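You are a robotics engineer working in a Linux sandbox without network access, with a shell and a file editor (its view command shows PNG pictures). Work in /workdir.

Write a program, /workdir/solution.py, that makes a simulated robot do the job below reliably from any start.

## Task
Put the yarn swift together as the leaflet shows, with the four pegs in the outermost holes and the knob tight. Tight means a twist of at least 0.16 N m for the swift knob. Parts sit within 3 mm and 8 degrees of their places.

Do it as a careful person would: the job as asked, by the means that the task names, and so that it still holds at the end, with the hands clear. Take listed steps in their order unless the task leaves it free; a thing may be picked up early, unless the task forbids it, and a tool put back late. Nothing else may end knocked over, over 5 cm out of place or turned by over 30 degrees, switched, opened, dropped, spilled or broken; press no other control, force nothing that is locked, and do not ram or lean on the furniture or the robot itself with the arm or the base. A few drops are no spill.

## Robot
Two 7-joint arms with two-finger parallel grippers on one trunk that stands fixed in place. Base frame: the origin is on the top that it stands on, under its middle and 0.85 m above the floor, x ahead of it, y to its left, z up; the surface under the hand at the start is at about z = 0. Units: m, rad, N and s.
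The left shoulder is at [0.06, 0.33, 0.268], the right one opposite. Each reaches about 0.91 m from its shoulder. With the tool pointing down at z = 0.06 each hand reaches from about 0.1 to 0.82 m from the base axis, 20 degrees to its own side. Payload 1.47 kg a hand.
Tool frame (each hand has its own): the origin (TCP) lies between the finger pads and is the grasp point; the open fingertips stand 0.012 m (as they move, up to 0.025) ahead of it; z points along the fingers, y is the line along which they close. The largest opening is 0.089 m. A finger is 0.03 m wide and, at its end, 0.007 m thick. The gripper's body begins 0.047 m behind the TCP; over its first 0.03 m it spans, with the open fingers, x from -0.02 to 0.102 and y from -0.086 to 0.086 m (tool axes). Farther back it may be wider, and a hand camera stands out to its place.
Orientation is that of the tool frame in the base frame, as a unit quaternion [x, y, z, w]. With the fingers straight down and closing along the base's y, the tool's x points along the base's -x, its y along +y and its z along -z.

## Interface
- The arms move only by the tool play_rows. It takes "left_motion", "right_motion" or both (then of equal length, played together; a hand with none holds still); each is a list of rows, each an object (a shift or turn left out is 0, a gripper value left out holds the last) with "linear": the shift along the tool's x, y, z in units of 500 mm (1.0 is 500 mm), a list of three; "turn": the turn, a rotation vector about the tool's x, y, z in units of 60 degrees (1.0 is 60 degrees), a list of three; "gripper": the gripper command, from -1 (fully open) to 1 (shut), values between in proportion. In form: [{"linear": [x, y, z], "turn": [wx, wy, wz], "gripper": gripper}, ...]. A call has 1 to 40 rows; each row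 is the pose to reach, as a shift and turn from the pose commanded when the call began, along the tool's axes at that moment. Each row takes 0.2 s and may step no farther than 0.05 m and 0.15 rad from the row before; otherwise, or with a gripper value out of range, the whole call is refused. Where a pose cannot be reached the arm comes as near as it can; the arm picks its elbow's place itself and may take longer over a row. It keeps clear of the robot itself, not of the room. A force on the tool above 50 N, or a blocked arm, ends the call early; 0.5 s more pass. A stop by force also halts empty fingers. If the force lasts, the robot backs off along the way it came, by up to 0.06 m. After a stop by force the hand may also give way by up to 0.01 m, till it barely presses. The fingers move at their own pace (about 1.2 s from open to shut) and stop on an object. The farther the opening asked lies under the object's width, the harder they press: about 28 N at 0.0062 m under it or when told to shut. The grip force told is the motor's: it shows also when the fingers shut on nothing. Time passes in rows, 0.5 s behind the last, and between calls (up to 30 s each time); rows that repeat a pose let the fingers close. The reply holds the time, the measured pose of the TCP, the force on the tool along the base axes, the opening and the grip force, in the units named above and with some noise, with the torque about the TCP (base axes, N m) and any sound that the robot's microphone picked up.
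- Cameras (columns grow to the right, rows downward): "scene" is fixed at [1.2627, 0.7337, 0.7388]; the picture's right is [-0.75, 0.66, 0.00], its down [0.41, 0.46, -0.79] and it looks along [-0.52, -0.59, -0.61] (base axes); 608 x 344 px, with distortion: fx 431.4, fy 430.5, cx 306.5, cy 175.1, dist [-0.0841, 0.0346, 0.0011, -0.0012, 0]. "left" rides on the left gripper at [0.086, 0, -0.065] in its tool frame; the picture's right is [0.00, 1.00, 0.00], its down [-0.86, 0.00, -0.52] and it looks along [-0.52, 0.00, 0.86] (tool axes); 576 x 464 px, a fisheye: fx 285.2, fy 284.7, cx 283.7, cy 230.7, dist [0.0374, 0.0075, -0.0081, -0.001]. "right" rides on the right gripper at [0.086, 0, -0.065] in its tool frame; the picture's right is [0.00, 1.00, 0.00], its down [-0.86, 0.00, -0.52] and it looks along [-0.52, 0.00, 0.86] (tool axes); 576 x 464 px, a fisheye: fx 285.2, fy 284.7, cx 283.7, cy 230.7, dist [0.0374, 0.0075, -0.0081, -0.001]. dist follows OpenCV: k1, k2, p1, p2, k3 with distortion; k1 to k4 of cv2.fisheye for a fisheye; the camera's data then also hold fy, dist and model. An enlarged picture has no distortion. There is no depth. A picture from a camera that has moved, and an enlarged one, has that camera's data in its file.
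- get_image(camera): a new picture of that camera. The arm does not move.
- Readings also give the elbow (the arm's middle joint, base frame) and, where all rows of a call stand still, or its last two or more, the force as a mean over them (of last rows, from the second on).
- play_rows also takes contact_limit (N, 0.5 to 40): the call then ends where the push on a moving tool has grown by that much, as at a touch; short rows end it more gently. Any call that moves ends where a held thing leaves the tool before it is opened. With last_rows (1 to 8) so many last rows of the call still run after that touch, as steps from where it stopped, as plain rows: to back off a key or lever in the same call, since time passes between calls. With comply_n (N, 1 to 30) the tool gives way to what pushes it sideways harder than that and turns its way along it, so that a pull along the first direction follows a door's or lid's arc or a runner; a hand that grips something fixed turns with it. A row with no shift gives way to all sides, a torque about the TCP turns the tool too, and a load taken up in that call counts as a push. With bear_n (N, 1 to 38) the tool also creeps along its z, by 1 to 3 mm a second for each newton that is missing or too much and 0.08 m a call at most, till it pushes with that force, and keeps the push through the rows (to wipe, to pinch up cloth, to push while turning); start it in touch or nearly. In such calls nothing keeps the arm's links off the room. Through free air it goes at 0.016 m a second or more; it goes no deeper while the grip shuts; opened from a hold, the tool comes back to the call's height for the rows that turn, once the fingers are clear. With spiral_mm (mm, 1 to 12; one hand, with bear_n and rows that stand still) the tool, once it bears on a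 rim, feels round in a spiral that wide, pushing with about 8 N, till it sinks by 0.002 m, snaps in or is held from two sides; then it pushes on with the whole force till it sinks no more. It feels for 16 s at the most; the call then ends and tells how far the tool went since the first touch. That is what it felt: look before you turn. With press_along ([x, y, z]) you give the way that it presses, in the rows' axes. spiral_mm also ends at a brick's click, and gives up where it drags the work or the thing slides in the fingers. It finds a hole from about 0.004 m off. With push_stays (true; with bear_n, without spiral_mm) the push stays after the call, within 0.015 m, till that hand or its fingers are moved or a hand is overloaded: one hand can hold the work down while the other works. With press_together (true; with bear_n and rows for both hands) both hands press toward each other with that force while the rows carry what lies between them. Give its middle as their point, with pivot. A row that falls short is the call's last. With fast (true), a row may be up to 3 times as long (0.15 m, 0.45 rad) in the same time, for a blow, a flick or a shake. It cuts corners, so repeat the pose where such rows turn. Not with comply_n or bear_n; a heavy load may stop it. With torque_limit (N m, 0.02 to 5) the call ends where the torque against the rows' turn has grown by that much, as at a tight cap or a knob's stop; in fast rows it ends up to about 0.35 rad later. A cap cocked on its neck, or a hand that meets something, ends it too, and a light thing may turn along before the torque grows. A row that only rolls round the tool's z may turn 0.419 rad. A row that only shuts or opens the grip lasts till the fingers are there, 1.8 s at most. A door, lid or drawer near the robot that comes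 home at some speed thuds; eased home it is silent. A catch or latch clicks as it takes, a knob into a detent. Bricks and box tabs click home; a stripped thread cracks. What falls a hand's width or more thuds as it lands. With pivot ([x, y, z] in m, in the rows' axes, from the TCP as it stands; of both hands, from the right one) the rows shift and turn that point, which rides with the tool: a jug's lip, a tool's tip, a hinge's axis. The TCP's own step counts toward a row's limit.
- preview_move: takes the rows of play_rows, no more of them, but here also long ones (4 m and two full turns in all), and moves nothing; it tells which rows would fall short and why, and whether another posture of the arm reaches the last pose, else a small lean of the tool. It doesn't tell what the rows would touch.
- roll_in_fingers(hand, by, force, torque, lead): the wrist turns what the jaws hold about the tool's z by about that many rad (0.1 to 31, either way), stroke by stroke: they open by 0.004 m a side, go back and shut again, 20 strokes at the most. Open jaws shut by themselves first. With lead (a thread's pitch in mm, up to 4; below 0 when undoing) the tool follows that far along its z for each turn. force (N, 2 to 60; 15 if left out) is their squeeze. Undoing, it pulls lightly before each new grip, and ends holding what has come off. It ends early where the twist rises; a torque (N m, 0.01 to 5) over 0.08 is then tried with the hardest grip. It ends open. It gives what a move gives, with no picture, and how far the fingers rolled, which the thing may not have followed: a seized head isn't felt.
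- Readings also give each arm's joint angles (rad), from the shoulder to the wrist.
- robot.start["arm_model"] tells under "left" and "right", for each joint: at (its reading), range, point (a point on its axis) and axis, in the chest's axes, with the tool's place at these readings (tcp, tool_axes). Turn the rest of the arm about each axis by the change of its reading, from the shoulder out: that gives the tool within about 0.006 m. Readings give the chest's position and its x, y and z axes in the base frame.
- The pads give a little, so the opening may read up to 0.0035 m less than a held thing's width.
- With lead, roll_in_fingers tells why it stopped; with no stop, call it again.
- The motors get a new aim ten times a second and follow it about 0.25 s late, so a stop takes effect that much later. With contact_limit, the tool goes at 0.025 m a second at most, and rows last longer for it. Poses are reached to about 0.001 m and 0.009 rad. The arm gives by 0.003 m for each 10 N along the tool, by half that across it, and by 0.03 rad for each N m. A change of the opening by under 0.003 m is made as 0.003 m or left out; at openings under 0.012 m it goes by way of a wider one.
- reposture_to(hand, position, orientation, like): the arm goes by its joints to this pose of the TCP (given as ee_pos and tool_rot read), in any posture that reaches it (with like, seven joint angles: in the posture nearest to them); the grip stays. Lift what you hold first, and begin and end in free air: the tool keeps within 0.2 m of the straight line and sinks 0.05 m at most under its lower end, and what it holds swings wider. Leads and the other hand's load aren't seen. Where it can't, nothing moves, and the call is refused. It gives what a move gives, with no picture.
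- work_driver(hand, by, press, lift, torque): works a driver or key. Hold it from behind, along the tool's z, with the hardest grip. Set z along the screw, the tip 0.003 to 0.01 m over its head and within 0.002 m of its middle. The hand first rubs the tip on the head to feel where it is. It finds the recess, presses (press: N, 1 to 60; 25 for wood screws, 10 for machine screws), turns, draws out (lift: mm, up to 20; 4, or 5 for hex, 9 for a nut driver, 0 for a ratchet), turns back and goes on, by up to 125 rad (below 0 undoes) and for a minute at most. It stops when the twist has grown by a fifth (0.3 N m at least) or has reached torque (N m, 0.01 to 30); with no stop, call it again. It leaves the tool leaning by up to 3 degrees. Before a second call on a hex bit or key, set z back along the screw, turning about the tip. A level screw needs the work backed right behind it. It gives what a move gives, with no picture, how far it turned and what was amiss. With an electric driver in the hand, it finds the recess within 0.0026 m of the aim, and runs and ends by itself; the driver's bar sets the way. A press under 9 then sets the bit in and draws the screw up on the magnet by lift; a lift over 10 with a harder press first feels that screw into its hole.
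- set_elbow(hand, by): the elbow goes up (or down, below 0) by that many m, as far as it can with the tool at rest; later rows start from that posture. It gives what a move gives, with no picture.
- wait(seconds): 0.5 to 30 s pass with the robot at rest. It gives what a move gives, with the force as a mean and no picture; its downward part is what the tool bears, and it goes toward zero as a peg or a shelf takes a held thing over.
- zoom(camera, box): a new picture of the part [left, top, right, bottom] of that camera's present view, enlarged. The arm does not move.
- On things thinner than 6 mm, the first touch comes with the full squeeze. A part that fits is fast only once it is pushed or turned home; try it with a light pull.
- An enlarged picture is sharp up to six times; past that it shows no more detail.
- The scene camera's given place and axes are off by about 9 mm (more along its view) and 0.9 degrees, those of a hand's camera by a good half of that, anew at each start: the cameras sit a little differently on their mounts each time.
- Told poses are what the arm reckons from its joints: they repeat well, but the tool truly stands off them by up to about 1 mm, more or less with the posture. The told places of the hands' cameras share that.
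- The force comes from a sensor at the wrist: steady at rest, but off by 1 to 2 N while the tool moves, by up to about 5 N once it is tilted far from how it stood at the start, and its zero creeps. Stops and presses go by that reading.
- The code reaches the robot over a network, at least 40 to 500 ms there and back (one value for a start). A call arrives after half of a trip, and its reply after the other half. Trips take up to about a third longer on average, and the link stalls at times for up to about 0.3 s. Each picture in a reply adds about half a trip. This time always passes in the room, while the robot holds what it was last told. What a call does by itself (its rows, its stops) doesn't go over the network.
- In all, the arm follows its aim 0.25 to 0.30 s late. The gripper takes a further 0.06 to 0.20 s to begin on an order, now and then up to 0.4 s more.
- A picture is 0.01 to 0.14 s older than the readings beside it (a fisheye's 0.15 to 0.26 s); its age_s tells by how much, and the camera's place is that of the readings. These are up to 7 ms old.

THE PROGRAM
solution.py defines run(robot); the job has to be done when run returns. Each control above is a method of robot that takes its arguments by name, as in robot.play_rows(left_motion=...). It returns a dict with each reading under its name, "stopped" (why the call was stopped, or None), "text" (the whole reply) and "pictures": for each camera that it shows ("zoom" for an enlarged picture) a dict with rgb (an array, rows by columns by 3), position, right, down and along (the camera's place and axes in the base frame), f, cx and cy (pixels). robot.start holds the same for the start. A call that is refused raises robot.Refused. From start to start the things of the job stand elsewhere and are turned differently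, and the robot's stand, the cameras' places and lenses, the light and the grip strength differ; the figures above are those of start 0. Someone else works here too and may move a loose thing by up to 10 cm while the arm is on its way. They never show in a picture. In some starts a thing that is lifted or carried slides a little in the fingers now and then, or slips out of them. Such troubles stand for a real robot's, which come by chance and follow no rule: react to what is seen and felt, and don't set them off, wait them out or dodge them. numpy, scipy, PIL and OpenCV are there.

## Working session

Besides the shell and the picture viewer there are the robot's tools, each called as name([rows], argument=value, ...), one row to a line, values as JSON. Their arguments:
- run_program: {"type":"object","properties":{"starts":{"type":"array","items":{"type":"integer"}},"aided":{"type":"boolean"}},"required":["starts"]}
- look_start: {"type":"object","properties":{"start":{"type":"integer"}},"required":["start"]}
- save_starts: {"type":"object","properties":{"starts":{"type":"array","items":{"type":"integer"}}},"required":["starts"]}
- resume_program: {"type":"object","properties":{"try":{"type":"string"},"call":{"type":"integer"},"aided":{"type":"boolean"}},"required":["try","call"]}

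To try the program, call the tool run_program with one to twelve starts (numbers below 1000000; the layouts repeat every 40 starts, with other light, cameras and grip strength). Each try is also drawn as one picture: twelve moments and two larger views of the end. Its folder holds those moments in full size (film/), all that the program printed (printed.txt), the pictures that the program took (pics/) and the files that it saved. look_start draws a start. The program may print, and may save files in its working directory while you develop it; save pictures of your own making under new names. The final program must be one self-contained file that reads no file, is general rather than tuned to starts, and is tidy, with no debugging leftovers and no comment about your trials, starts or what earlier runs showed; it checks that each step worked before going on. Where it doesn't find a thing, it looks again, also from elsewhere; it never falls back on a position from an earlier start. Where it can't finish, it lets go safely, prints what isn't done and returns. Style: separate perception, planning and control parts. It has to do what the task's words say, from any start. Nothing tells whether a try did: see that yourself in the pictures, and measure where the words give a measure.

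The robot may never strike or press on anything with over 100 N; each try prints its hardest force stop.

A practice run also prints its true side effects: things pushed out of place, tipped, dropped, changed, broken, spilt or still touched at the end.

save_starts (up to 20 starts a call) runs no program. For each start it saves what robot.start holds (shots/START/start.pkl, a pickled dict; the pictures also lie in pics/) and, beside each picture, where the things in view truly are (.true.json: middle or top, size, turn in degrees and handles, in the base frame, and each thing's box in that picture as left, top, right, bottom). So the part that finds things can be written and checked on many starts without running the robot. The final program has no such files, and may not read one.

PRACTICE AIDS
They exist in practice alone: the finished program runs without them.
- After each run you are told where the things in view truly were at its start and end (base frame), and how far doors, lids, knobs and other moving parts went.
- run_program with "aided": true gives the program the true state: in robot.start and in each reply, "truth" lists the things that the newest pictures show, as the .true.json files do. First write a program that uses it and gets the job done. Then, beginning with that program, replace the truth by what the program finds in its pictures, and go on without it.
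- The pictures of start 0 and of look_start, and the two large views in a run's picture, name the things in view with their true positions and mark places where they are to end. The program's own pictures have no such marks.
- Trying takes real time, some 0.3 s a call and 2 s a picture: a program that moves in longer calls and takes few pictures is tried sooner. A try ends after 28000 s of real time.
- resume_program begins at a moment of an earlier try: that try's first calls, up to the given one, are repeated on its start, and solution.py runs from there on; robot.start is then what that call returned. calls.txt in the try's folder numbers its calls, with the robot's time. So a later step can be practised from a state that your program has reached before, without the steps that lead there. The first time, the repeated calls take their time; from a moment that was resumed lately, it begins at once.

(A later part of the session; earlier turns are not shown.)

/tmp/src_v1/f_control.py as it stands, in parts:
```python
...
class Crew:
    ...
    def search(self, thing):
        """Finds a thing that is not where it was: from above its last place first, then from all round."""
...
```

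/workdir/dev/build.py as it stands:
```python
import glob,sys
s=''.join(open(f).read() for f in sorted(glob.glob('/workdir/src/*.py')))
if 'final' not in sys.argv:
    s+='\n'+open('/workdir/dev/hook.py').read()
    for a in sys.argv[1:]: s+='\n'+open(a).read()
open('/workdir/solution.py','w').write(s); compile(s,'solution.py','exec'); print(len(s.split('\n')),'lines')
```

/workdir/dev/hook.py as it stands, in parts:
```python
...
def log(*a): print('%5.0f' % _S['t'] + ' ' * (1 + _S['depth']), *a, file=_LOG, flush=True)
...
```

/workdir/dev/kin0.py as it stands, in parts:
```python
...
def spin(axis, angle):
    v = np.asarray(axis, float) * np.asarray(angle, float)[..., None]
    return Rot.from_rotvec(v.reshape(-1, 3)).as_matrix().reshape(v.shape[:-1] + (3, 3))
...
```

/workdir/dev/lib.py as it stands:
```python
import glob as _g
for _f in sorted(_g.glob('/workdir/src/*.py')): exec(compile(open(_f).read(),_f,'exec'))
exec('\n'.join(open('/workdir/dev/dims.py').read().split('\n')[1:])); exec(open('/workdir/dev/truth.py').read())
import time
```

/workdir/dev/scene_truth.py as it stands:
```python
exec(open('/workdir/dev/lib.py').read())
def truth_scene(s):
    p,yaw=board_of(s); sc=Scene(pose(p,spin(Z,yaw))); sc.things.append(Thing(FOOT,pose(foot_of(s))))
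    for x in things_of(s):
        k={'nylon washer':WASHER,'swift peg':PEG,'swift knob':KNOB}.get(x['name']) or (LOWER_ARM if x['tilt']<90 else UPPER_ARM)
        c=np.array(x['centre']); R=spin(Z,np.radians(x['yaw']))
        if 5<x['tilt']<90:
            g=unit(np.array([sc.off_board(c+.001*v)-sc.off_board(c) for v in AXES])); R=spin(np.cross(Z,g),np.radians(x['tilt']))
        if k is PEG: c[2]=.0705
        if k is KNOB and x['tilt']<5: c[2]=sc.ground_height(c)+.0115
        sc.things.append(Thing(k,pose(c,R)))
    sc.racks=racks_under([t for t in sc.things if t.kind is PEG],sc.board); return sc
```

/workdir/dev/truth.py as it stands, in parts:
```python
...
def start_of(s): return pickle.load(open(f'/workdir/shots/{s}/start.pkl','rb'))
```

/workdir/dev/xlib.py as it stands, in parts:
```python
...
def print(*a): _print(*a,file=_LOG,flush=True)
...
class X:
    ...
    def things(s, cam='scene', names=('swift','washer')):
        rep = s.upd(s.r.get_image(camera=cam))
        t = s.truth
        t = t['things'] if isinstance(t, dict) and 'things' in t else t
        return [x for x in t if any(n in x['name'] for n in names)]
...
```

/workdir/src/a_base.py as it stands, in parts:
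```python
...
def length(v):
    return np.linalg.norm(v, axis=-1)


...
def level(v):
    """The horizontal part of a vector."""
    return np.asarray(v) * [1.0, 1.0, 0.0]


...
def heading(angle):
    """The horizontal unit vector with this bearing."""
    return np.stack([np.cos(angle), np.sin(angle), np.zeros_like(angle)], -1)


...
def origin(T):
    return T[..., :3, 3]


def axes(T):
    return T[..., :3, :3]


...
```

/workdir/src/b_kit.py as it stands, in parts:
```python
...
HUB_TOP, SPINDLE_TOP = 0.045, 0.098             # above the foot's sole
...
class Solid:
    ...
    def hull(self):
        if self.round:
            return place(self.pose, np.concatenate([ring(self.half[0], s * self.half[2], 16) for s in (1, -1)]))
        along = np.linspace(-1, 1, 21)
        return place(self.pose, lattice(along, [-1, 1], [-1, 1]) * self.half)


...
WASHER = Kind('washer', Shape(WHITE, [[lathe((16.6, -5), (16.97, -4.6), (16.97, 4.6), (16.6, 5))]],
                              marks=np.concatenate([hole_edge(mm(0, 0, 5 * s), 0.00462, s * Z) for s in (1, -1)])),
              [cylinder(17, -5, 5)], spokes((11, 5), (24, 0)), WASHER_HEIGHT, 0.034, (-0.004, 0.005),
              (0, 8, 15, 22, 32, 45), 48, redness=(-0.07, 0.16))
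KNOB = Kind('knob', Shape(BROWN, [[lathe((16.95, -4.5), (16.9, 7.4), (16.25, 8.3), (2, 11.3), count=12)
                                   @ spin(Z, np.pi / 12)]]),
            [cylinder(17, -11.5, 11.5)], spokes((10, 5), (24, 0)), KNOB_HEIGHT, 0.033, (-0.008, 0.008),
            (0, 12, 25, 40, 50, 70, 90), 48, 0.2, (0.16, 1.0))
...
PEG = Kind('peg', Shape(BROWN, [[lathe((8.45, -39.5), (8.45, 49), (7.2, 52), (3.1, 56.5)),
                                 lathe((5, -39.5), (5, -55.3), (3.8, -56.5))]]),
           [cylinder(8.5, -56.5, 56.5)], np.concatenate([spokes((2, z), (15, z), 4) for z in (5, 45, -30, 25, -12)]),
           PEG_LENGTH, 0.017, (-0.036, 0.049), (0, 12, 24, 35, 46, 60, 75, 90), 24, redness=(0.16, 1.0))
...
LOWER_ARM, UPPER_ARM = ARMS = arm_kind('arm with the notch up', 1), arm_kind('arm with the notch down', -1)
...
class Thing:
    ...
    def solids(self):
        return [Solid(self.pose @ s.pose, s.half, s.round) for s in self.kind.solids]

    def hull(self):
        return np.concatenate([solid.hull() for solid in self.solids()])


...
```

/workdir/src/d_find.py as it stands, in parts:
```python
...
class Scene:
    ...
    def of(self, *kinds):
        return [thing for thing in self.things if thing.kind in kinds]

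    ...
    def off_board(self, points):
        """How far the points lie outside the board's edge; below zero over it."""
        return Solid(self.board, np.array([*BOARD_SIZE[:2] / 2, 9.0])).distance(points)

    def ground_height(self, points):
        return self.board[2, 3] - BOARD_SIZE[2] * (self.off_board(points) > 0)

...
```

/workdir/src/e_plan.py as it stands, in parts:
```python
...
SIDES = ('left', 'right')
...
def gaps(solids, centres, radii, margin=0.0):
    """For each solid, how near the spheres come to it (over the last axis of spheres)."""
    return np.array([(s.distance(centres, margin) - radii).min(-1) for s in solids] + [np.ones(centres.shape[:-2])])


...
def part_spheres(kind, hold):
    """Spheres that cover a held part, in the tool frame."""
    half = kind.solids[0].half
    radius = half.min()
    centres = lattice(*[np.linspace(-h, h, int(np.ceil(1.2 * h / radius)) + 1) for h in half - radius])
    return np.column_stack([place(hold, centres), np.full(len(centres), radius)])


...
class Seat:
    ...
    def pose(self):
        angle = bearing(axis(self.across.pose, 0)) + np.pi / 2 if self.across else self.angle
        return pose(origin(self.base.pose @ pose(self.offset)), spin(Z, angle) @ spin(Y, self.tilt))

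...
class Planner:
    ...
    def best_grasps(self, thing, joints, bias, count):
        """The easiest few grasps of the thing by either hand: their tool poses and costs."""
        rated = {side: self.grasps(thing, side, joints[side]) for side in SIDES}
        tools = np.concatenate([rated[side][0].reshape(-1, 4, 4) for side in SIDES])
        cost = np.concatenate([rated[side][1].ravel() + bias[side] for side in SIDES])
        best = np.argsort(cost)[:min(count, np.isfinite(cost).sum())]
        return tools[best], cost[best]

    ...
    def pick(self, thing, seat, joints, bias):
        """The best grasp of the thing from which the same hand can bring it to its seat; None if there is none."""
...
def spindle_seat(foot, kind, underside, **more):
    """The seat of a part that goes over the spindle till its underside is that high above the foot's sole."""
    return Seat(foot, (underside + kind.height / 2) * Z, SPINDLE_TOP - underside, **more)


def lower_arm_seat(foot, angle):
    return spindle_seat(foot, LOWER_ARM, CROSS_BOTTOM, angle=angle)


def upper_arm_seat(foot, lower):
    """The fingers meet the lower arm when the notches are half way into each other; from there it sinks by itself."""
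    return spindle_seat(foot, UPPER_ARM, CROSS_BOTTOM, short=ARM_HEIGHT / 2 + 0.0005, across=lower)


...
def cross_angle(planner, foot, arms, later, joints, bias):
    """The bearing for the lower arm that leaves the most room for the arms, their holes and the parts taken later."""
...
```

```bash
cd /workdir && cat > /tmp/t13.py <<'E'
exec(open('/workdir/dev/scene_truth.py').read())
import sys
part=int(sys.argv[1]); rng=np.random.default_rng(part); n=0; bad=0
for s in ([0,1,2,5,7,8,9,10],[3,4,6,12,13,24,27,30])[part]:
    st=start_of(s); sc=truth_scene(s); P=Planner(st,sc); J={h:np.array(st[h+'_joint angles']) for h in SIDES}; bias={'left':0,'right':3} if s not in B else {'left':3,'right':0}
    foot=sc.things[0]; arms=sc.of(LOWER_ARM)+sc.of(UPPER_ARM); W=sorted(sc.of(WASHER),key=lambda t:length(origin(t.pose)-origin(foot.pose)))
    W[0].pose=spindle_seat(foot,WASHER,HUB_TOP).pose
    a=cross_angle(P,foot,arms,W[1:]+sc.of(KNOB)+sc.of(PEG),J,bias)
    for t,seat in ((arms[0],lower_arm_seat(foot,a)),(arms[1],upper_arm_seat(foot,arms[0]))):
        home=t.pose; k=0
        for _ in range(400):
            p=origin(home)+rng.uniform(.03,.1)*heading(rng.uniform(0,7))
            if abs(sc.off_board(p))<0.016: continue
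            t.pose=pose(level(p)+(sc.ground_height(p)+.01)*Z,spin(Z,rng.uniform(-.15,.15))@axes(home))
            S=part_spheres(t.kind,t.pose)
            if gaps(sc.solids([t])+P.trunk,S[:,:3],S[:,3]).min()<0.003: continue
            if sc.off_board(p)>0 and sc.off_board(t.hull()).min()<0: continue
            r=P.pick(t,seat,J,bias); n+=1
            if r is None: bad+=1; print(s,t.kind.name[-8:],(origin(t.pose)*1000).round(),'grasps',len(P.best_grasps(t,J,bias,1)[1]),flush=True)
            k+=1
            if k==8: break
        t.pose=seat.pose; sc.fitted.append(t)
print(bad,'of',n)
E
(OMP_NUM_THREADS=1 python3 /tmp/t13.py 0 > /tmp/o1.txt 2>&1 & OMP_NUM_THREADS=1 python3 /tmp/t13.py 1 > /tmp/o2.txt 2>&1; wait); cat /tmp/o1.txt /tmp/o2.txt
```

```text
0 tch down [560. 310.  19.] grasps 0
0 tch down [475. 304.  19.] grasps 0
0 tch down [521. 299.  19.] grasps 0
1 notch up [817. 258.  19.] grasps 0
1 notch up [660. 267.  19.] grasps 0
2 notch up [691. 292.  19.] grasps 0
2 notch up [680. 268.  19.] grasps 0
2 notch up [722. 304.  19.] grasps 0
5 notch up [655. 288.  19.] grasps 0
5 notch up [833. 265.  19.] grasps 0
5 notch up [723. 298.  19.] grasps 0
7 notch up [828. 253.  19.] grasps 0
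8 notch up [668. 264.  19.] grasps 0
8 tch down [570. 263.  19.] grasps 0
8 tch down [495. 270.  19.] grasps 0
8 tch down [468. 306.  19.] grasps 0
9 notch up [700. 289.  19.] grasps 0
9 notch up [834. 256.  19.] grasps 0
9 notch up [686. 288.  19.] grasps 0
10 notch up [716. 304.  19.] grasps 0
10 tch down [600. 280.  19.] grasps 0
10 tch down [558. 252.  19.] grasps 0
10 tch down [506. 269.  19.] grasps 0
23 of 128
3 notch up [ 207. -262.   19.] grasps 0
3 tch down [ 351. -382.   19.] grasps 0
3 tch down [ 361. -407.   19.] grasps 0
3 tch down [ 346. -384.   19.] grasps 0
3 tch down [ 317. -381.   19.] grasps 0
3 tch down [ 324. -359.   19.] grasps 0
4 notch up [ 248. -278.   19.] grasps 0
4 notch up [ 207. -268.   19.] grasps 0
6 notch up [ 213. -269.   19.] grasps 0
6 notch up [ 213. -277.   19.] grasps 0
12 notch up [ 266. -293.   19.] grasps 0
12 notch up [ 213. -282.   19.] grasps 0
12 notch up [ 249. -282.   19.] grasps 0
12 notch up [ 267. -294.   19.] grasps 0
13 notch up [ 235. -302.   19.] grasps 0
24 notch up [ 204. -279.   19.] grasps 0
24 notch up [ 123. -209.   19.] grasps 0
24 notch up [ 241. -318.   19.] grasps 0
27 notch up [ 218. -282.   19.] grasps 0
30 notch up [ 218. -273.   19.] grasps 0
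30 notch up [ 214. -281.   19.] grasps 0
30 notch up [ 244. -263.   19.] grasps 0
22 of 128
```

```bash
cd /workdir && python3 - <<'E'
import glob,re,os
for f in sorted(glob.glob('runs/*/log.txt')):
    L=open(f).read().split('\n'); cur=None; ev=[]; why=''
    n=sum('install ===' in l for l in L)
    for l in L:
        if 'install ===' in l: cur=l; why=''
        if 'DROP' in l: why='DROP'
        if 'Slipped' in l and not why: why='slip'
        if 'put_back' in l and not why: why='putback'
        if re.search(r' search -> ',l) and cur and why not in('DROP','slip','putback'):
            a=re.search(r'=== (.*?) \((.*?)\)',cur); b=re.search(r'\((.*?)\)',l)
            ev.append('%s t=%s %s -> %s'%(a[1][-8:],l.split()[0],a[2],b[1])); why='DROP'
    if ev: print(f[5:-8],n,ev)
print(sum(sum('install ===' in l for l in open(f))>=3 for f in glob.glob('runs/*/log.txt')),'logs with at least 3 installs')
E
grep -n "search\|install ===" runs/018_start4/log.txt | cut -c1-140 | head
```

```text
016_start0 3 ['washer t=41 758.1 182.9 13.2 -> 729.1 226.4 13.5', 'notch up t=127 750.2 282.2 18.8 -> 749.1 282.4 18.9']
018_start25 5 ['knob t=88 559.1 216.5 23.2 -> 557.5 216.7 21.6', 'washer t=277 557.0 216.7 13.5 -> 555.9 217.3 13.6']
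018_start4 5 ['knob t=649 381.7 -329.1 20.2 -> 377.0 -345.5 20.4']
019_start41 9 ['knob t=4704 360.7 135.0 20.2 -> 351.5 184.7 20.0']
019_start44 5 ['washer t=476 176.9 -423.2 3.9 -> 199.8 -492.6 4.1']
019_start48 7 ['peg t=646 803.6 186.7 70.5 -> 805.3 186.6 57.2']
019_start56 9 ['washer t=253 404.9 111.7 10.8 -> 408.3 31.3 4.4']
027_start52 9 ['washer t=277 486.9 -481.8 13.4 -> 390.4 -458.1 14.0']
035_start271 5 ['washer t=152 411.0 113.1 11.5 -> 783.3 137.2 13.7', 'washer t=240 783.3 137.2 13.7 -> 827.8 241.2 13.4', 'washer t=279 827.8 241.2 13.4 -> 841.3 238.9 13.8', 'washer t=430 711.5 240.0 13.6 -> 735.3 225.9 13.6']
49 logs with at least 3 installs
58:   34  install === washer (282.3 -150.0 13.5) yaw 0.0 tilt 0.0
160:  259  install === arm with the notch up (190.4 -236.0 19.3) yaw -45.1 tilt 0.0
174:  302   search arm with the notch up
178:  308   search -> (191.7 -236.3 19.3) yaw -45.0 tilt 0.0
188:  333   search arm with the notch up
192:  341   search -> (191.3 -234.3 19.5) yaw -45.3 tilt 0.0
218:  388  install === arm with the notch down (290.5 -418.6 19.2) yaw 135.0 tilt 0.0
248:  434  install === washer (177.6 -424.0 4.5) yaw 0.0 tilt 0.0
302:  531  install === knob (381.7 -329.1 20.2) yaw -11.0 tilt 0.0
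328:  580   search knob
```

```bash
cd /workdir && rm -rf /tmp/src_v6 && cp -r src /tmp/src_v6 && python3 dev/build.py final && md5sum solution.py && python3 -m pyflakes solution.py 2>&1 | head
```

```text
2410 lines
b22285bc0e911dbf10d4245c1403a4ff  solution.py
python3.13: No module named pyflakes
```

run_program(starts=[311,278,321,335,270])

```text
start 311: the program ran to its end; ended at 671 s after 361 calls; force stops 0; side effects: none; picture: runs/036_start311/film.png
truly, at the start (base frame, m): swift arm middle [0.75, 0.282, 0.019], turned 180.0 degrees; swift arm middle [0.55, 0.34, 0.019], turned -180.0 degrees; nylon washer middle [0.745, 0.157, 0.014], turned 180.0 degrees; nylon washer middle [0.411, 0.113, 0.013], turned -32.0 degrees; swift peg middle [0.875, 0.187, 0.071], turned 180.0 degrees; swift peg middle [0.805, 0.187, 0.071], turned 180.0 degrees; swift peg middle [0.495, 0.187, 0.071], turned 180.0 degrees; swift peg middle [0.425, 0.187, 0.071], turned 180.0 degrees; swift knob middle [0.503, 0.267, 0.021], turned 159.0 degrees; label printer power switch middle [0.44, -0.19, 0.073], turned to -7.0 degrees (shut -7.0, open 7.0); label printer print button middle [0.345, -0.19, 0.07], slid to -0.0 (shut 0.0, open 0.002); parcel scale tare button middle [0.555, -0.164, 0.019], slid to -0.0 (shut 0.0, open 0.002); label printer lid middle [0.39, -0.266, 0.095], turned to -0.0 degrees (shut 0.0, open 100.0); label printer middle [0.39, -0.205, 0.034], turned -180.0 degrees; eyelet press lever middle [0.17, 0.055, 0.299], turned to -0.0 degrees (shut 0.0, open 50.0); eyelet press ram middle [0.17, 0.03, 0.109], slid to -0.0 (shut 0.0, open 0.022)
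truly, at the end (base frame, m): swift arm middle [0.65, 0.187, 0.074], turned -143.0 degrees; swift arm middle [0.65, 0.188, 0.074], turned 128.0 degrees; nylon washer middle [0.65, 0.187, 0.059], turned 156.0 degrees; nylon washer middle [0.65, 0.187, 0.089], turned 63.0 degrees; swift peg middle [0.76, 0.045, 0.123], turned 131.0 degrees; swift peg middle [0.793, 0.297, 0.123], turned -165.0 degrees; swift peg middle [0.507, 0.078, 0.124], turned -108.0 degrees; swift peg middle [0.54, 0.331, 0.123], turned -166.0 degrees; swift knob middle [0.65, 0.187, 0.106], turned -157.0 degrees; swift foot middle [0.65, 0.187, 0.058], turned 180.0 degrees; swift kit board middle [0.65, 0.242, 0.016], turned 180.0 degrees; label printer lid middle [0.39, -0.266, 0.095], turned to -0.0 degrees (shut 0.0, open 100.0); label printer plug middle [0.23, -0.399, 0.12], turned -180.0 degrees; label printer power switch middle [0.44, -0.19, 0.073], turned to -7.0 degrees (shut -7.0, open 7.0); label printer print button middle [0.345, -0.19, 0.07], slid to -0.0 (shut 0.0, open 0.002); label printer middle [0.39, -0.205, 0.034], turned -180.0 degrees
truly, parts that move: label printer power switch turns from -7 (shut) to 7 (open) degrees: -7 at the start, -7 to -7 on the way, -7 at the end; label printer print button slides from 0 (shut) to 2 (open) mm: -0 at the start, -0 to -0 on the way, -0 at the end; parcel scale tare button slides from 0 (shut) to 2 (open) mm: -0 at the start, -0 to -0 on the way, -0 at the end; label printer lid turns from 0 (shut) to 100 (open) degrees: -0 at the start, -0 to -0 on the way, -0 at the end; eyelet press lever turns from 0 (shut) to 50 (open) degrees: -0 at the start, -0 to -0 on the way, -0 at the end; eyelet press ram slides from 0 (shut) to 22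 (open) mm: -0 at the start, -0 to -0 on the way, -0 at the end

start 278: the program ran to its end; ended at 744 s after 371 calls; force stops 0; side effects: none; picture: runs/036_start278/film.png
truly, at the start (base frame, m): swift arm middle [0.19, -0.235, 0.019], turned -45.0 degrees; swift arm middle [0.29, -0.417, 0.019], turned -45.0 degrees; nylon washer middle [0.238, -0.193, 0.014], turned 179.0 degrees; nylon washer middle [0.529, -0.426, 0.014], turned 134.0 degrees; swift peg middle [0.168, -0.079, 0.071], turned -45.0 degrees; swift peg middle [0.218, -0.129, 0.071], turned -45.0 degrees; swift peg middle [0.437, -0.348, 0.071], turned -45.0 degrees; swift peg middle [0.486, -0.397, 0.071], turned -45.0 degrees; swift knob middle [0.47, -0.309, 0.021], turned -127.0 degrees; swift foot middle [0.327, -0.238, 0.058], turned -45.0 degrees; swift kit board middle [0.288, -0.277, 0.016], turned -45.0 degrees; parcel scale tare button middle [0.643, -0.057, 0.019], slid to -0.0 (shut 0.0, open 0.002); yarn swift leaflet middle [0.44, 0.257, 0.133], turned -48.0 degrees; eyelet press lever middle [0.76, -0.485, 0.299], turned to -0.0 degrees (shut 0.0, open 50.0); parcel scale middle [0.665, 0.042, 0.009], turned -45.0 degrees; label printer power switch middle [0.742, -0.12, 0.073], turned to -7.0 degrees (shut -7.0, open 7.0)
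truly, at the end (base frame, m): swift arm middle [0.327, -0.238, 0.074], turned -67.0 degrees; swift arm middle [0.327, -0.238, 0.074], turned 23.0 degrees; nylon washer middle [0.327, -0.238, 0.059], turned -149.0 degrees; nylon washer middle [0.328, -0.238, 0.089], turned -168.0 degrees; swift peg middle [0.257, -0.072, 0.123], turned -45.0 degrees; swift peg middle [0.161, -0.308, 0.123], turned -177.0 degrees; swift peg middle [0.398, -0.404, 0.124], turned -43.0 degrees; swift peg middle [0.492, -0.168, 0.123], turned -75.0 degrees; swift knob middle [0.327, -0.238, 0.106], turned 156.0 degrees; swift foot middle [0.327, -0.238, 0.058], turned -45.0 degrees; swift kit board middle [0.289, -0.277, 0.016], turned -45.0 degrees; yarn swift leaflet middle [0.44, 0.257, 0.133], turned -48.0 degrees; knitting machine needle ring middle [0.119, 0.574, 0.181], turned to -0.0 degrees (shut 0.0, open 360.0); parcel scale tare button middle [0.643, -0.057, 0.019], slid to -0.0 (shut 0.0, open 0.002); knitting machine middle [0.145, 0.537, 0.128], turned -48.0 degrees
truly, parts that move: parcel scale tare button slides from 0 (shut) to 2 (open) mm: -0 at the start, -0 to -0 on the way, -0 at the end; eyelet press lever turns from 0 (shut) to 50 (open) degrees: -0 at the start, -0 to -0 on the way, -0 at the end; label printer power switch turns from -7 (shut) to 7 (open) degrees: -7 at the start, -7 to -7 on the way, -7 at the end; work table second drawer slides from 0 (shut) to 296 (open) mm: 0 at the start, 0 to 0 on the way, 0 at the end; eyelet press ram slides from 0 (shut) to 22 (open) mm: -0 at the start, -0 to -0 on the way, -0 at the end; label printer print button slides from 0 (shut) to 2 (open) mm: -0 at the start, -0 to -0 on the way, -0 at the end; work table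 third drawer slides from 0 (shut) to 296 (open) mm: 0 at the start, 0 to 0 on the way, 0 at the end; knitting machine needle ring turns from 0 (shut) to 360 (open) degrees: -0 at the start, -0 to -0 on the way, -0 at the end

start 321: the program ran to its end; ended at 784 s after 373 calls; force stops 0; side effects: none; picture: runs/036_start321/film.png
truly, at the start (base frame, m): swift arm middle [0.75, 0.282, 0.019], turned 180.0 degrees; swift arm middle [0.55, 0.34, 0.019], turned -180.0 degrees; nylon washer middle [0.745, 0.157, 0.014], turned 180.0 degrees; nylon washer middle [0.42, 0.134, 0.014], turned -111.0 degrees; swift peg middle [0.875, 0.187, 0.071], turned 180.0 degrees; swift peg middle [0.805, 0.187, 0.071], turned 180.0 degrees; swift peg middle [0.495, 0.187, 0.071], turned 180.0 degrees; swift peg middle [0.425, 0.187, 0.071], turned 180.0 degrees; swift knob middle [0.36, 0.134, 0.021], turned 130.0 degrees; label printer power switch middle [0.44, -0.19, 0.073], turned to -7.0 degrees (shut -7.0, open 7.0); label printer print button middle [0.345, -0.19, 0.07], slid to -0.0 (shut 0.0, open 0.002); label printer lid middle [0.39, -0.266, 0.095], turned to -0.0 degrees (shut 0.0, open 100.0); parcel scale tare button middle [0.555, -0.164, 0.019], slid to -0.0 (shut 0.0, open 0.002); label printer middle [0.39, -0.205, 0.034], turned -180.0 degrees; eyelet press lever middle [0.17, 0.055, 0.299], turned to -0.0 degrees (shut 0.0, open 50.0); eyelet press ram middle [0.17, 0.03, 0.109], slid to -0.0 (shut 0.0, open 0.022)
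truly, at the end (base frame, m): swift arm middle [0.651, 0.187, 0.074], turned -150.0 degrees; swift arm middle [0.65, 0.187, 0.074], turned -60.0 degrees; nylon washer middle [0.65, 0.187, 0.059], turned -156.0 degrees; nylon washer middle [0.651, 0.187, 0.089], turned -27.0 degrees; swift peg middle [0.807, 0.278, 0.123], turned 177.0 degrees; swift peg middle [0.74, 0.031, 0.123], turned 111.0 degrees; swift peg middle [0.561, 0.343, 0.123], turned -164.0 degrees; swift peg middle [0.495, 0.098, 0.124], turned -70.0 degrees; swift knob middle [0.65, 0.187, 0.106], turned 77.0 degrees; swift foot middle [0.65, 0.187, 0.058], turned 180.0 degrees; swift kit board middle [0.65, 0.242, 0.016], turned 180.0 degrees; label printer lid middle [0.39, -0.266, 0.095], turned to -0.0 degrees (shut 0.0, open 100.0); label printer plug middle [0.23, -0.399, 0.12], turned -180.0 degrees; label printer power switch middle [0.44, -0.19, 0.073], turned to -7.0 degrees (shut -7.0, open 7.0); label printer print button middle [0.345, -0.19, 0.07], slid to -0.0 (shut 0.0, open 0.002); label printer middle [0.39, -0.205, 0.034], turned -180.0 degrees
truly, parts that move: label printer power switch turns from -7 (shut) to 7 (open) degrees: -7 at the start, -7 to -7 on the way, -7 at the end; label printer print button slides from 0 (shut) to 2 (open) mm: -0 at the start, -0 to -0 on the way, -0 at the end; label printer lid turns from 0 (shut) to 100 (open) degrees: -0 at the start, -0 to -0 on the way, -0 at the end; parcel scale tare button slides from 0 (shut) to 2 (open) mm: -0 at the start, -0 to -0 on the way, -0 at the end; eyelet press lever turns from 0 (shut) to 50 (open) degrees: -0 at the start, -0 to -0 on the way, -0 at the end; eyelet press ram slides from 0 (shut) to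 22 (open) mm: -0 at the start, -0 to -0 on the way, -0 at the end; work table second drawer slides from 0 (shut) to 296 (open) mm: 0 at the start, 0 to 0 on the way, 0 at the end; work table third drawer slides from 0 (shut) to 296 (open) mm: 0 at the start, 0 to 0 on the way, 0 at the end
Trying again: the part slipped out of the fingers.

start 335: the program ran to its end; ended at 767 s after 337 calls; force stops 0; side effects: none; picture: runs/036_start335/film.png
truly, at the start (base frame, m): swift arm middle [0.75, 0.282, 0.019], turned -180.0 degrees; swift arm middle [0.55, 0.34, 0.019], turned -180.0 degrees; nylon washer middle [0.746, 0.214, 0.014], turned 26.0 degrees; nylon washer middle [0.543, 0.12, 0.014], turned 88.0 degrees; swift peg middle [0.875, 0.187, 0.071], turned 180.0 degrees; swift peg middle [0.805, 0.187, 0.071], turned 180.0 degrees; swift peg middle [0.495, 0.187, 0.071], turned 180.0 degrees; swift peg middle [0.425, 0.187, 0.071], turned 180.0 degrees; swift knob middle [0.623, 0.426, 0.012], turned -152.0 degrees; eyelet press lever middle [0.17, 0.055, 0.299], turned to -0.0 degrees (shut 0.0, open 50.0); label printer power switch middle [0.44, -0.19, 0.073], turned to -7.0 degrees (shut -7.0, open 7.0); label printer print button middle [0.345, -0.19, 0.07], slid to -0.0 (shut 0.0, open 0.002); label printer lid middle [0.39, -0.266, 0.095], turned to -0.0 degrees (shut 0.0, open 100.0); eyelet press ram middle [0.17, 0.03, 0.109], slid to -0.0 (shut 0.0, open 0.022); label printer middle [0.39, -0.205, 0.034], turned -180.0 degrees; parcel scale tare button middle [0.555, -0.164, 0.019], slid to -0.0 (shut 0.0, open 0.002)
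truly, at the end (base frame, m): swift arm middle [0.649, 0.187, 0.074], turned 158.0 degrees; swift arm middle [0.649, 0.187, 0.074], turned -112.0 degrees; nylon washer middle [0.651, 0.187, 0.089], turned 66.0 degrees; swift peg middle [0.816, 0.119, 0.124], turned 163.0 degrees; swift peg middle [0.717, 0.354, 0.123], turned 179.0 degrees; swift peg middle [0.581, 0.02, 0.123], turned -136.0 degrees; swift peg middle [0.483, 0.255, 0.123], turned -178.0 degrees; swift knob middle [0.65, 0.187, 0.106], turned 158.0 degrees; swift foot middle [0.65, 0.187, 0.058], turned 180.0 degrees; swift kit board middle [0.65, 0.242, 0.016], turned 180.0 degrees; label printer lid middle [0.39, -0.266, 0.095], turned to -0.0 degrees (shut 0.0, open 100.0); label printer plug middle [0.23, -0.399, 0.12], turned -180.0 degrees; label printer power switch middle [0.44, -0.19, 0.073], turned to -7.0 degrees (shut -7.0, open 7.0); label printer print button middle [0.345, -0.19, 0.07], slid to -0.0 (shut 0.0, open 0.002); label printer middle [0.39, -0.205, 0.034], turned -180.0 degrees; label printer cord middle [0.286, -0.369, 0.022]
truly, parts that move: eyelet press lever turns from 0 (shut) to 50 (open) degrees: -0 at the start, -0 to -0 on the way, -0 at the end; label printer power switch turns from -7 (shut) to 7 (open) degrees: -7 at the start, -7 to -7 on the way, -7 at the end; label printer print button slides from 0 (shut) to 2 (open) mm: -0 at the start, -0 to -0 on the way, -0 at the end; label printer lid turns from 0 (shut) to 100 (open) degrees: -0 at the start, -0 to -0 on the way, -0 at the end; eyelet press ram slides from 0 (shut) to 22 (open) mm: -0 at the start, -0 to -0 on the way, -0 at the end; parcel scale tare button slides from 0 (shut) to 2 (open) mm: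 -0 at the start, -0 to -0 on the way, -0 at the end; work table second drawer slides from 0 (shut) to 296 (open) mm: 0 at the start, 0 to 0 on the way, 0 at the end; work table third drawer slides from 0 (shut) to 296 (open) mm: 0 at the start, 0 to 0 on the way, 0 at the end

start 270: the program ran to its end; ended at 656 s after 359 calls; force stops 0; side effects: none; picture: runs/036_start270/film.png
truly, at the start (base frame, m): swift arm middle [0.19, -0.235, 0.019], turned -45.0 degrees; swift arm middle [0.29, -0.417, 0.019], turned -45.0 degrees; nylon washer middle [0.255, -0.166, 0.014], turned -45.0 degrees; nylon washer middle [0.477, -0.457, 0.014], turned -147.0 degrees; swift peg middle [0.168, -0.079, 0.071], turned -45.0 degrees; swift peg middle [0.218, -0.129, 0.071], turned -45.0 degrees; swift peg middle [0.437, -0.348, 0.071], turned -45.0 degrees; swift peg middle [0.486, -0.397, 0.071], turned -45.0 degrees; swift knob middle [0.518, -0.338, 0.021], turned -64.0 degrees; swift foot middle [0.327, -0.238, 0.058], turned -45.0 degrees; eyelet press lever middle [0.76, -0.485, 0.299], turned to -0.0 degrees (shut 0.0, open 50.0); yarn swift leaflet middle [0.445, 0.266, 0.133], turned -44.0 degrees; swift kit board middle [0.288, -0.277, 0.016], turned -45.0 degrees; parcel scale tare button middle [0.643, -0.057, 0.019], slid to -0.0 (shut 0.0, open 0.002); parcel scale middle [0.665, 0.042, 0.009], turned -45.0 degrees; label printer power switch middle [0.742, -0.12, 0.073], turned to -7.0 degrees (shut -7.0, open 7.0)
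truly, at the end (base frame, m): swift arm middle [0.328, -0.239, 0.074], turned -8.0 degrees; swift arm middle [0.328, -0.239, 0.074], turned 82.0 degrees; nylon washer middle [0.327, -0.239, 0.059], turned -9.0 degrees; nylon washer middle [0.328, -0.238, 0.089], turned -14.0 degrees; swift peg middle [0.302, -0.417, 0.123], turned -150.0 degrees; swift peg middle [0.15, -0.213, 0.124], turned 16.0 degrees; swift peg middle [0.354, -0.061, 0.123], turned -12.0 degrees; swift peg middle [0.506, -0.265, 0.123], turned -92.0 degrees; swift knob middle [0.327, -0.238, 0.106], turned 59.0 degrees; swift foot middle [0.327, -0.238, 0.058], turned -45.0 degrees; swift kit board middle [0.289, -0.277, 0.016], turned -45.0 degrees; yarn swift leaflet middle [0.445, 0.266, 0.133], turned -44.0 degrees; knitting machine needle ring middle [0.106, 0.564, 0.181], turned to -0.0 degrees (shut 0.0, open 360.0); knitting machine middle [0.134, 0.528, 0.128], turned -44.0 degrees
truly, parts that move: eyelet press lever turns from 0 (shut) to 50 (open) degrees: -0 at the start, -0 to -0 on the way, -0 at the end; parcel scale tare button slides from 0 (shut) to 2 (open) mm: -0 at the start, -0 to -0 on the way, -0 at the end; label printer power switch turns from -7 (shut) to 7 (open) degrees: -7 at the start, -7 to -7 on the way, -7 at the end; work table second drawer slides from 0 (shut) to 296 (open) mm: 0 at the start, 0 to 0 on the way, 0 at the end; eyelet press ram slides from 0 (shut) to 22 (open) mm: -0 at the start, -0 to -0 on the way, -0 at the end; label printer print button slides from 0 (shut) to 2 (open) mm: -0 at the start, -0 to -0 on the way, -0 at the end; knitting machine needle ring turns from 0 (shut) to 360 (open) degrees: -0 at the start, -0 to -0 on the way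, -0 at the end
```

run_program(starts=[292,327,340,349,356])

```text
start 292: the program ran to its end; ended at 709 s after 388 calls; force stops 0; side effects: none; picture: runs/037_start292/film.png
truly, at the start (base frame, m): swift arm middle [0.19, -0.235, 0.019], turned -45.0 degrees; swift arm middle [0.29, -0.417, 0.019], turned -45.0 degrees; nylon washer middle [0.214, -0.187, 0.014], turned -125.0 degrees; nylon washer middle [0.486, -0.481, 0.014], turned 33.0 degrees; swift peg middle [0.168, -0.079, 0.071], turned -45.0 degrees; swift peg middle [0.218, -0.129, 0.071], turned -45.0 degrees; swift peg middle [0.437, -0.348, 0.071], turned -45.0 degrees; swift peg middle [0.486, -0.397, 0.071], turned -45.0 degrees; swift knob middle [0.29, -0.535, 0.012], turned -151.0 degrees; parcel scale tare button middle [0.643, -0.057, 0.019], slid to -0.0 (shut 0.0, open 0.002); parcel scale middle [0.665, 0.042, 0.009], turned -45.0 degrees; yarn swift leaflet middle [0.443, 0.27, 0.133], turned -45.0 degrees; swift foot middle [0.327, -0.238, 0.058], turned -45.0 degrees; label printer power switch middle [0.742, -0.12, 0.073], turned to -7.0 degrees (shut -7.0, open 7.0); swift kit board middle [0.288, -0.277, 0.016], turned -45.0 degrees; eyelet press lever middle [0.76, -0.485, 0.299], turned to -0.0 degrees (shut 0.0, open 50.0)
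truly, at the end (base frame, m): swift arm middle [0.327, -0.238, 0.074], turned -23.0 degrees; swift arm middle [0.327, -0.238, 0.074], turned 67.0 degrees; nylon washer middle [0.328, -0.238, 0.059], turned -99.0 degrees; nylon washer middle [0.328, -0.238, 0.089], turned 55.0 degrees; swift peg middle [0.257, -0.404, 0.123], turned -120.0 degrees; swift peg middle [0.162, -0.168, 0.123], turned -44.0 degrees; swift peg middle [0.398, -0.072, 0.123], turned 61.0 degrees; swift peg middle [0.493, -0.309, 0.124], turned -30.0 degrees; swift knob middle [0.328, -0.238, 0.106], turned -122.0 degrees; swift foot middle [0.328, -0.238, 0.058], turned -45.0 degrees; swift kit board middle [0.289, -0.277, 0.016], turned -45.0 degrees; yarn swift leaflet middle [0.443, 0.27, 0.133], turned -45.0 degrees; knitting machine needle ring middle [0.108, 0.571, 0.181], turned to -0.0 degrees (shut 0.0, open 360.0); work table second drawer middle [0.127, -0.233, -0.146], slid to 0.0 (shut 0.0, open 0.296); knitting machine middle [0.136, 0.535, 0.128], turned -45.0 degrees
truly, parts that move: parcel scale tare button slides from 0 (shut) to 2 (open) mm: -0 at the start, -0 to -0 on the way, -0 at the end; label printer power switch turns from -7 (shut) to 7 (open) degrees: -7 at the start, -7 to -7 on the way, -7 at the end; eyelet press lever turns from 0 (shut) to 50 (open) degrees: -0 at the start, -0 to -0 on the way, -0 at the end; label printer lid turns from 0 (shut) to 100 (open) degrees: -0 at the start, -0 to -0 on the way, -0 at the end; work table second drawer slides from 0 (shut) to 296 (open) mm: 0 at the start, 0 to 0 on the way, 0 at the end; label printer print button slides from 0 (shut) to 2 (open) mm: -0 at the start, -0 to -0 on the way, -0 at the end; knitting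 machine needle ring turns from 0 (shut) to 360 (open) degrees: -0 at the start, -0 to -0 on the way, -0 at the end; eyelet press ram slides from 0 (shut) to 22 (open) mm: -0 at the start, -0 to -0 on the way, -0 at the end

start 327: the program ran to its end; ended at 693 s after 357 calls; force stops 0; side effects: none; picture: runs/037_start327/film.png
truly, at the start (base frame, m): swift arm middle [0.75, 0.282, 0.019], turned -180.0 degrees; swift arm middle [0.55, 0.34, 0.019], turned -180.0 degrees; nylon washer middle [0.745, 0.157, 0.014], turned 180.0 degrees; nylon washer middle [0.567, 0.43, 0.005], turned -106.0 degrees; swift peg middle [0.875, 0.187, 0.071], turned 180.0 degrees; swift peg middle [0.805, 0.187, 0.071], turned 180.0 degrees; swift peg middle [0.495, 0.187, 0.071], turned 180.0 degrees; swift peg middle [0.425, 0.187, 0.071], turned 180.0 degrees; swift knob middle [0.485, 0.25, 0.021], turned -73.0 degrees; eyelet press lever middle [0.17, 0.055, 0.299], turned to -0.0 degrees (shut 0.0, open 50.0); label printer power switch middle [0.44, -0.19, 0.073], turned to -7.0 degrees (shut -7.0, open 7.0); label printer print button middle [0.345, -0.19, 0.07], slid to -0.0 (shut 0.0, open 0.002); label printer lid middle [0.39, -0.266, 0.095], turned to -0.0 degrees (shut 0.0, open 100.0); parcel scale tare button middle [0.555, -0.164, 0.019], slid to -0.0 (shut 0.0, open 0.002); eyelet press ram middle [0.17, 0.03, 0.109], slid to -0.0 (shut 0.0, open 0.022); label printer middle [0.39, -0.205, 0.034], turned -180.0 degrees
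truly, at the end (base frame, m): swift arm middle [0.65, 0.187, 0.074], turned -143.0 degrees; swift arm middle [0.65, 0.187, 0.074], turned -53.0 degrees; nylon washer middle [0.65, 0.187, 0.059], turned -156.0 degrees; nylon washer middle [0.65, 0.187, 0.089], turned -110.0 degrees; swift peg middle [0.759, 0.044, 0.123], turned 129.0 degrees; swift peg middle [0.794, 0.296, 0.123], turned -165.0 degrees; swift peg middle [0.507, 0.079, 0.124], turned -108.0 degrees; swift peg middle [0.541, 0.331, 0.123], turned 177.0 degrees; swift knob middle [0.65, 0.187, 0.106], turned -38.0 degrees; label printer lid middle [0.39, -0.266, 0.095], turned to -0.0 degrees (shut 0.0, open 100.0); label printer plug middle [0.23, -0.399, 0.12], turned -180.0 degrees; eyelet press lever middle [0.17, 0.055, 0.299], turned to -0.0 degrees (shut 0.0, open 50.0); swift foot middle [0.65, 0.187, 0.058], turned 180.0 degrees; label printer power switch middle [0.44, -0.19, 0.073], turned to -7.0 degrees (shut -7.0, open 7.0); label printer print button middle [0.345, -0.19, 0.07], slid to -0.0 (shut 0.0, open 0.002); swift kit board middle [0.65, 0.242, 0.016], turned 180.0 degrees
truly, parts that move: eyelet press lever turns from 0 (shut) to 50 (open) degrees: -0 at the start, -0 to -0 on the way, -0 at the end; label printer power switch turns from -7 (shut) to 7 (open) degrees: -7 at the start, -7 to -7 on the way, -7 at the end; label printer print button slides from 0 (shut) to 2 (open) mm: -0 at the start, -0 to -0 on the way, -0 at the end; label printer lid turns from 0 (shut) to 100 (open) degrees: -0 at the start, -0 to -0 on the way, -0 at the end; parcel scale tare button slides from 0 (shut) to 2 (open) mm: -0 at the start, -0 to -0 on the way, -0 at the end; eyelet press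 ram slides from 0 (shut) to 22 (open) mm: -0 at the start, -0 to -0 on the way, -0 at the end; work table second drawer slides from 0 (shut) to 296 (open) mm: 0 at the start, 0 to 0 on the way, 0 at the end; work table third drawer slides from 0 (shut) to 296 (open) mm: 0 at the start, 0 to 0 on the way, 0 at the end
Trying again: the part slipped out of the fingers.

start 340: the program ran to its end; ended at 640 s after 373 calls; force stops 0; side effects: none; picture: runs/037_start340/film.png
truly, at the start (base frame, m): swift arm middle [0.75, 0.282, 0.019], turned -180.0 degrees; swift arm middle [0.55, 0.34, 0.019], turned -180.0 degrees; nylon washer middle [0.745, 0.157, 0.014], turned 180.0 degrees; nylon washer middle [0.379, 0.168, 0.014], turned -29.0 degrees; swift peg middle [0.875, 0.187, 0.071], turned 180.0 degrees; swift peg middle [0.805, 0.187, 0.071], turned 180.0 degrees; swift peg middle [0.495, 0.187, 0.071], turned 180.0 degrees; swift peg middle [0.425, 0.187, 0.071], turned 180.0 degrees; swift knob middle [0.552, 0.217, 0.021], turned -35.0 degrees; label printer power switch middle [0.44, -0.19, 0.073], turned to -7.0 degrees (shut -7.0, open 7.0); parcel scale tare button middle [0.555, -0.164, 0.019], slid to -0.0 (shut 0.0, open 0.002); label printer print button middle [0.345, -0.19, 0.07], slid to -0.0 (shut 0.0, open 0.002); label printer lid middle [0.39, -0.266, 0.095], turned to -0.0 degrees (shut 0.0, open 100.0); parcel scale middle [0.61, -0.25, 0.009], turned 180.0 degrees; label printer middle [0.39, -0.205, 0.034], turned -180.0 degrees; swift foot middle [0.65, 0.187, 0.058], turned -180.0 degrees
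truly, at the end (base frame, m): swift arm middle [0.65, 0.187, 0.074], turned -150.0 degrees; swift arm middle [0.65, 0.187, 0.074], turned 120.0 degrees; nylon washer middle [0.65, 0.187, 0.059], turned 159.0 degrees; nylon washer middle [0.649, 0.187, 0.089], turned -22.0 degrees; swift peg middle [0.806, 0.276, 0.123], turned 179.0 degrees; swift peg middle [0.739, 0.03, 0.123], turned 119.0 degrees; swift peg middle [0.561, 0.342, 0.123], turned -165.0 degrees; swift peg middle [0.493, 0.097, 0.124], turned 135.0 degrees; swift knob middle [0.65, 0.187, 0.106], turned 0.0 degrees; swift foot middle [0.65, 0.187, 0.058], turned 180.0 degrees; swift kit board middle [0.65, 0.242, 0.016], turned 180.0 degrees; label printer lid middle [0.39, -0.266, 0.095], turned to -0.0 degrees (shut 0.0, open 100.0); label printer plug middle [0.23, -0.399, 0.12], turned -180.0 degrees; label printer power switch middle [0.44, -0.19, 0.073], turned to -7.0 degrees (shut -7.0, open 7.0); label printer print button middle [0.345, -0.19, 0.07], slid to -0.0 (shut 0.0, open 0.002); label printer middle [0.39, -0.205, 0.034], turned -180.0 degrees
truly, parts that move: label printer power switch turns from -7 (shut) to 7 (open) degrees: -7 at the start, -7 to -7 on the way, -7 at the end; parcel scale tare button slides from 0 (shut) to 2 (open) mm: -0 at the start, -0 to -0 on the way, -0 at the end; label printer print button slides from 0 (shut) to 2 (open) mm: -0 at the start, -0 to -0 on the way, -0 at the end; label printer lid turns from 0 (shut) to 100 (open) degrees: -0 at the start, -0 to -0 on the way, -0 at the end; eyelet press lever turns from 0 (shut) to 50 (open) degrees: -0 at the start, -0 to -0 on the way, -0 at the end; eyelet press ram slides from 0 (shut) to 22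 (open) mm: -0 at the start, -0 to -0 on the way, -0 at the end; work table second drawer slides from 0 (shut) to 296 (open) mm: 0 at the start, 0 to 0 on the way, 0 at the end; work table third drawer slides from 0 (shut) to 296 (open) mm: 0 at the start, 0 to 0 on the way, 0 at the end

start 349: the program ran to its end; ended at 745 s after 411 calls; force stops 0; side effects: none; picture: runs/037_start349/film.png
truly, at the start (base frame, m): swift arm middle [0.75, 0.282, 0.019], turned 180.0 degrees; swift arm middle [0.55, 0.34, 0.019], turned -180.0 degrees; nylon washer middle [0.745, 0.189, 0.014], turned -72.0 degrees; nylon washer middle [0.628, 0.43, 0.005], turned -16.0 degrees; swift peg middle [0.875, 0.187, 0.071], turned 180.0 degrees; swift peg middle [0.805, 0.187, 0.071], turned 180.0 degrees; swift peg middle [0.495, 0.187, 0.071], turned 180.0 degrees; swift peg middle [0.425, 0.187, 0.071], turned 180.0 degrees; swift knob middle [0.434, 0.137, 0.021], turned -27.0 degrees; label printer power switch middle [0.44, -0.19, 0.073], turned to -7.0 degrees (shut -7.0, open 7.0); label printer print button middle [0.345, -0.19, 0.07], slid to -0.0 (shut 0.0, open 0.002); label printer lid middle [0.39, -0.266, 0.095], turned to -0.0 degrees (shut 0.0, open 100.0); parcel scale tare button middle [0.555, -0.164, 0.019], slid to -0.0 (shut 0.0, open 0.002); label printer middle [0.39, -0.205, 0.034], turned -180.0 degrees; eyelet press lever middle [0.17, 0.055, 0.299], turned to -0.0 degrees (shut 0.0, open 50.0); parcel scale middle [0.61, -0.25, 0.009], turned 180.0 degrees
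truly, at the end (base frame, m): swift arm middle [0.65, 0.187, 0.074], turned -143.0 degrees; swift arm middle [0.65, 0.187, 0.074], turned 126.0 degrees; nylon washer middle [0.65, 0.187, 0.059], turned -64.0 degrees; nylon washer middle [0.65, 0.187, 0.089], turned -20.0 degrees; swift peg middle [0.756, 0.042, 0.123], turned 134.0 degrees; swift peg middle [0.795, 0.294, 0.124], turned -167.0 degrees; swift peg middle [0.506, 0.079, 0.124], turned -109.0 degrees; swift peg middle [0.543, 0.332, 0.123], turned -152.0 degrees; swift knob middle [0.65, 0.187, 0.106], turned -41.0 degrees; label printer lid middle [0.39, -0.266, 0.095], turned to -0.0 degrees (shut 0.0, open 100.0); label printer plug middle [0.23, -0.399, 0.12], turned -180.0 degrees; eyelet press lever middle [0.17, 0.055, 0.299], turned to -0.0 degrees (shut 0.0, open 50.0); swift foot middle [0.65, 0.187, 0.058], turned 180.0 degrees; label printer power switch middle [0.44, -0.19, 0.073], turned to -7.0 degrees (shut -7.0, open 7.0); label printer print button middle [0.345, -0.19, 0.07], slid to -0.0 (shut 0.0, open 0.002); swift kit board middle [0.65, 0.242, 0.016], turned 180.0 degrees
truly, parts that move: label printer power switch turns from -7 (shut) to 7 (open) degrees: -7 at the start, -7 to -7 on the way, -7 at the end; label printer print button slides from 0 (shut) to 2 (open) mm: -0 at the start, -0 to -0 on the way, -0 at the end; label printer lid turns from 0 (shut) to 100 (open) degrees: -0 at the start, -0 to -0 on the way, -0 at the end; parcel scale tare button slides from 0 (shut) to 2 (open) mm: -0 at the start, -0 to -0 on the way, -0 at the end; eyelet press lever turns from 0 (shut) to 50 (open) degrees: -0 at the start, -0 to -0 on the way, -0 at the end; work table second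 drawer slides from 0 (shut) to 296 (open) mm: 0 at the start, 0 to 0 on the way, 0 at the end; eyelet press ram slides from 0 (shut) to 22 (open) mm: -0 at the start, -0 to -0 on the way, -0 at the end; work table third drawer slides from 0 (shut) to 296 (open) mm: 0 at the start, 0 to 0 on the way, 0 at the end
Trying again: the part slipped out of the fingers.
Trying again: the part slipped out of the fingers.

start 356: the program ran to its end; ended at 713 s after 379 calls; force stops 0; side effects: none; picture: runs/037_start356/film.png
truly, at the start (base frame, m): swift arm middle [0.75, 0.282, 0.019], turned -180.0 degrees; swift arm middle [0.55, 0.34, 0.019], turned -180.0 degrees; nylon washer middle [0.74, 0.212, 0.014], turned 88.0 degrees; nylon washer middle [0.587, 0.404, 0.005], turned -32.0 degrees; swift peg middle [0.875, 0.187, 0.071], turned 180.0 degrees; swift peg middle [0.805, 0.187, 0.071], turned 180.0 degrees; swift peg middle [0.495, 0.187, 0.071], turned 180.0 degrees; swift peg middle [0.425, 0.187, 0.071], turned 180.0 degrees; swift knob middle [0.5, 0.261, 0.021], turned 59.0 degrees; label printer power switch middle [0.44, -0.19, 0.073], turned to -7.0 degrees (shut -7.0, open 7.0); eyelet press lever middle [0.17, 0.055, 0.299], turned to -0.0 degrees (shut 0.0, open 50.0); label printer print button middle [0.345, -0.19, 0.07], slid to -0.0 (shut 0.0, open 0.002); parcel scale tare button middle [0.555, -0.164, 0.019], slid to -0.0 (shut 0.0, open 0.002); label printer lid middle [0.39, -0.266, 0.095], turned to -0.0 degrees (shut 0.0, open 100.0); label printer middle [0.39, -0.205, 0.034], turned -180.0 degrees; eyelet press ram middle [0.17, 0.03, 0.109], slid to -0.0 (shut 0.0, open 0.022)
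truly, at the end (base frame, m): swift arm middle [0.651, 0.187, 0.074], turned -143.0 degrees; swift arm middle [0.65, 0.187, 0.074], turned 128.0 degrees; nylon washer middle [0.65, 0.187, 0.059], turned 105.0 degrees; nylon washer middle [0.65, 0.187, 0.089], turned -109.0 degrees; swift peg middle [0.76, 0.044, 0.123], turned 130.0 degrees; swift peg middle [0.794, 0.296, 0.123], turned -164.0 degrees; swift peg middle [0.507, 0.078, 0.124], turned -121.0 degrees; swift peg middle [0.541, 0.329, 0.123], turned -154.0 degrees; swift knob middle [0.65, 0.187, 0.106], turned 103.0 degrees; label printer lid middle [0.39, -0.266, 0.095], turned to -0.0 degrees (shut 0.0, open 100.0); label printer plug middle [0.23, -0.399, 0.12], turned -180.0 degrees; eyelet press lever middle [0.17, 0.055, 0.299], turned to -0.0 degrees (shut 0.0, open 50.0); swift foot middle [0.65, 0.187, 0.058], turned 180.0 degrees; label printer power switch middle [0.44, -0.19, 0.073], turned to -7.0 degrees (shut -7.0, open 7.0); label printer print button middle [0.345, -0.19, 0.07], slid to -0.0 (shut 0.0, open 0.002); swift kit board middle [0.65, 0.242, 0.016], turned 180.0 degrees
truly, parts that move: label printer power switch turns from -7 (shut) to 7 (open) degrees: -7 at the start, -7 to -7 on the way, -7 at the end; eyelet press lever turns from 0 (shut) to 50 (open) degrees: -0 at the start, -0 to -0 on the way, -0 at the end; label printer print button slides from 0 (shut) to 2 (open) mm: -0 at the start, -0 to -0 on the way, -0 at the end; parcel scale tare button slides from 0 (shut) to 2 (open) mm: -0 at the start, -0 to -0 on the way, -0 at the end; label printer lid turns from 0 (shut) to 100 (open) degrees: -0 at the start, -0 to -0 on the way, -0 at the end; eyelet press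 ram slides from 0 (shut) to 22 (open) mm: -0 at the start, -0 to -0 on the way, -0 at the end; work table second drawer slides from 0 (shut) to 296 (open) mm: 0 at the start, 0 to 0 on the way, 0 at the end; work table third drawer slides from 0 (shut) to 296 (open) mm: 0 at the start, 0 to 0 on the way, 0 at the end
Trying again: the fingers did not close on the knob.
```

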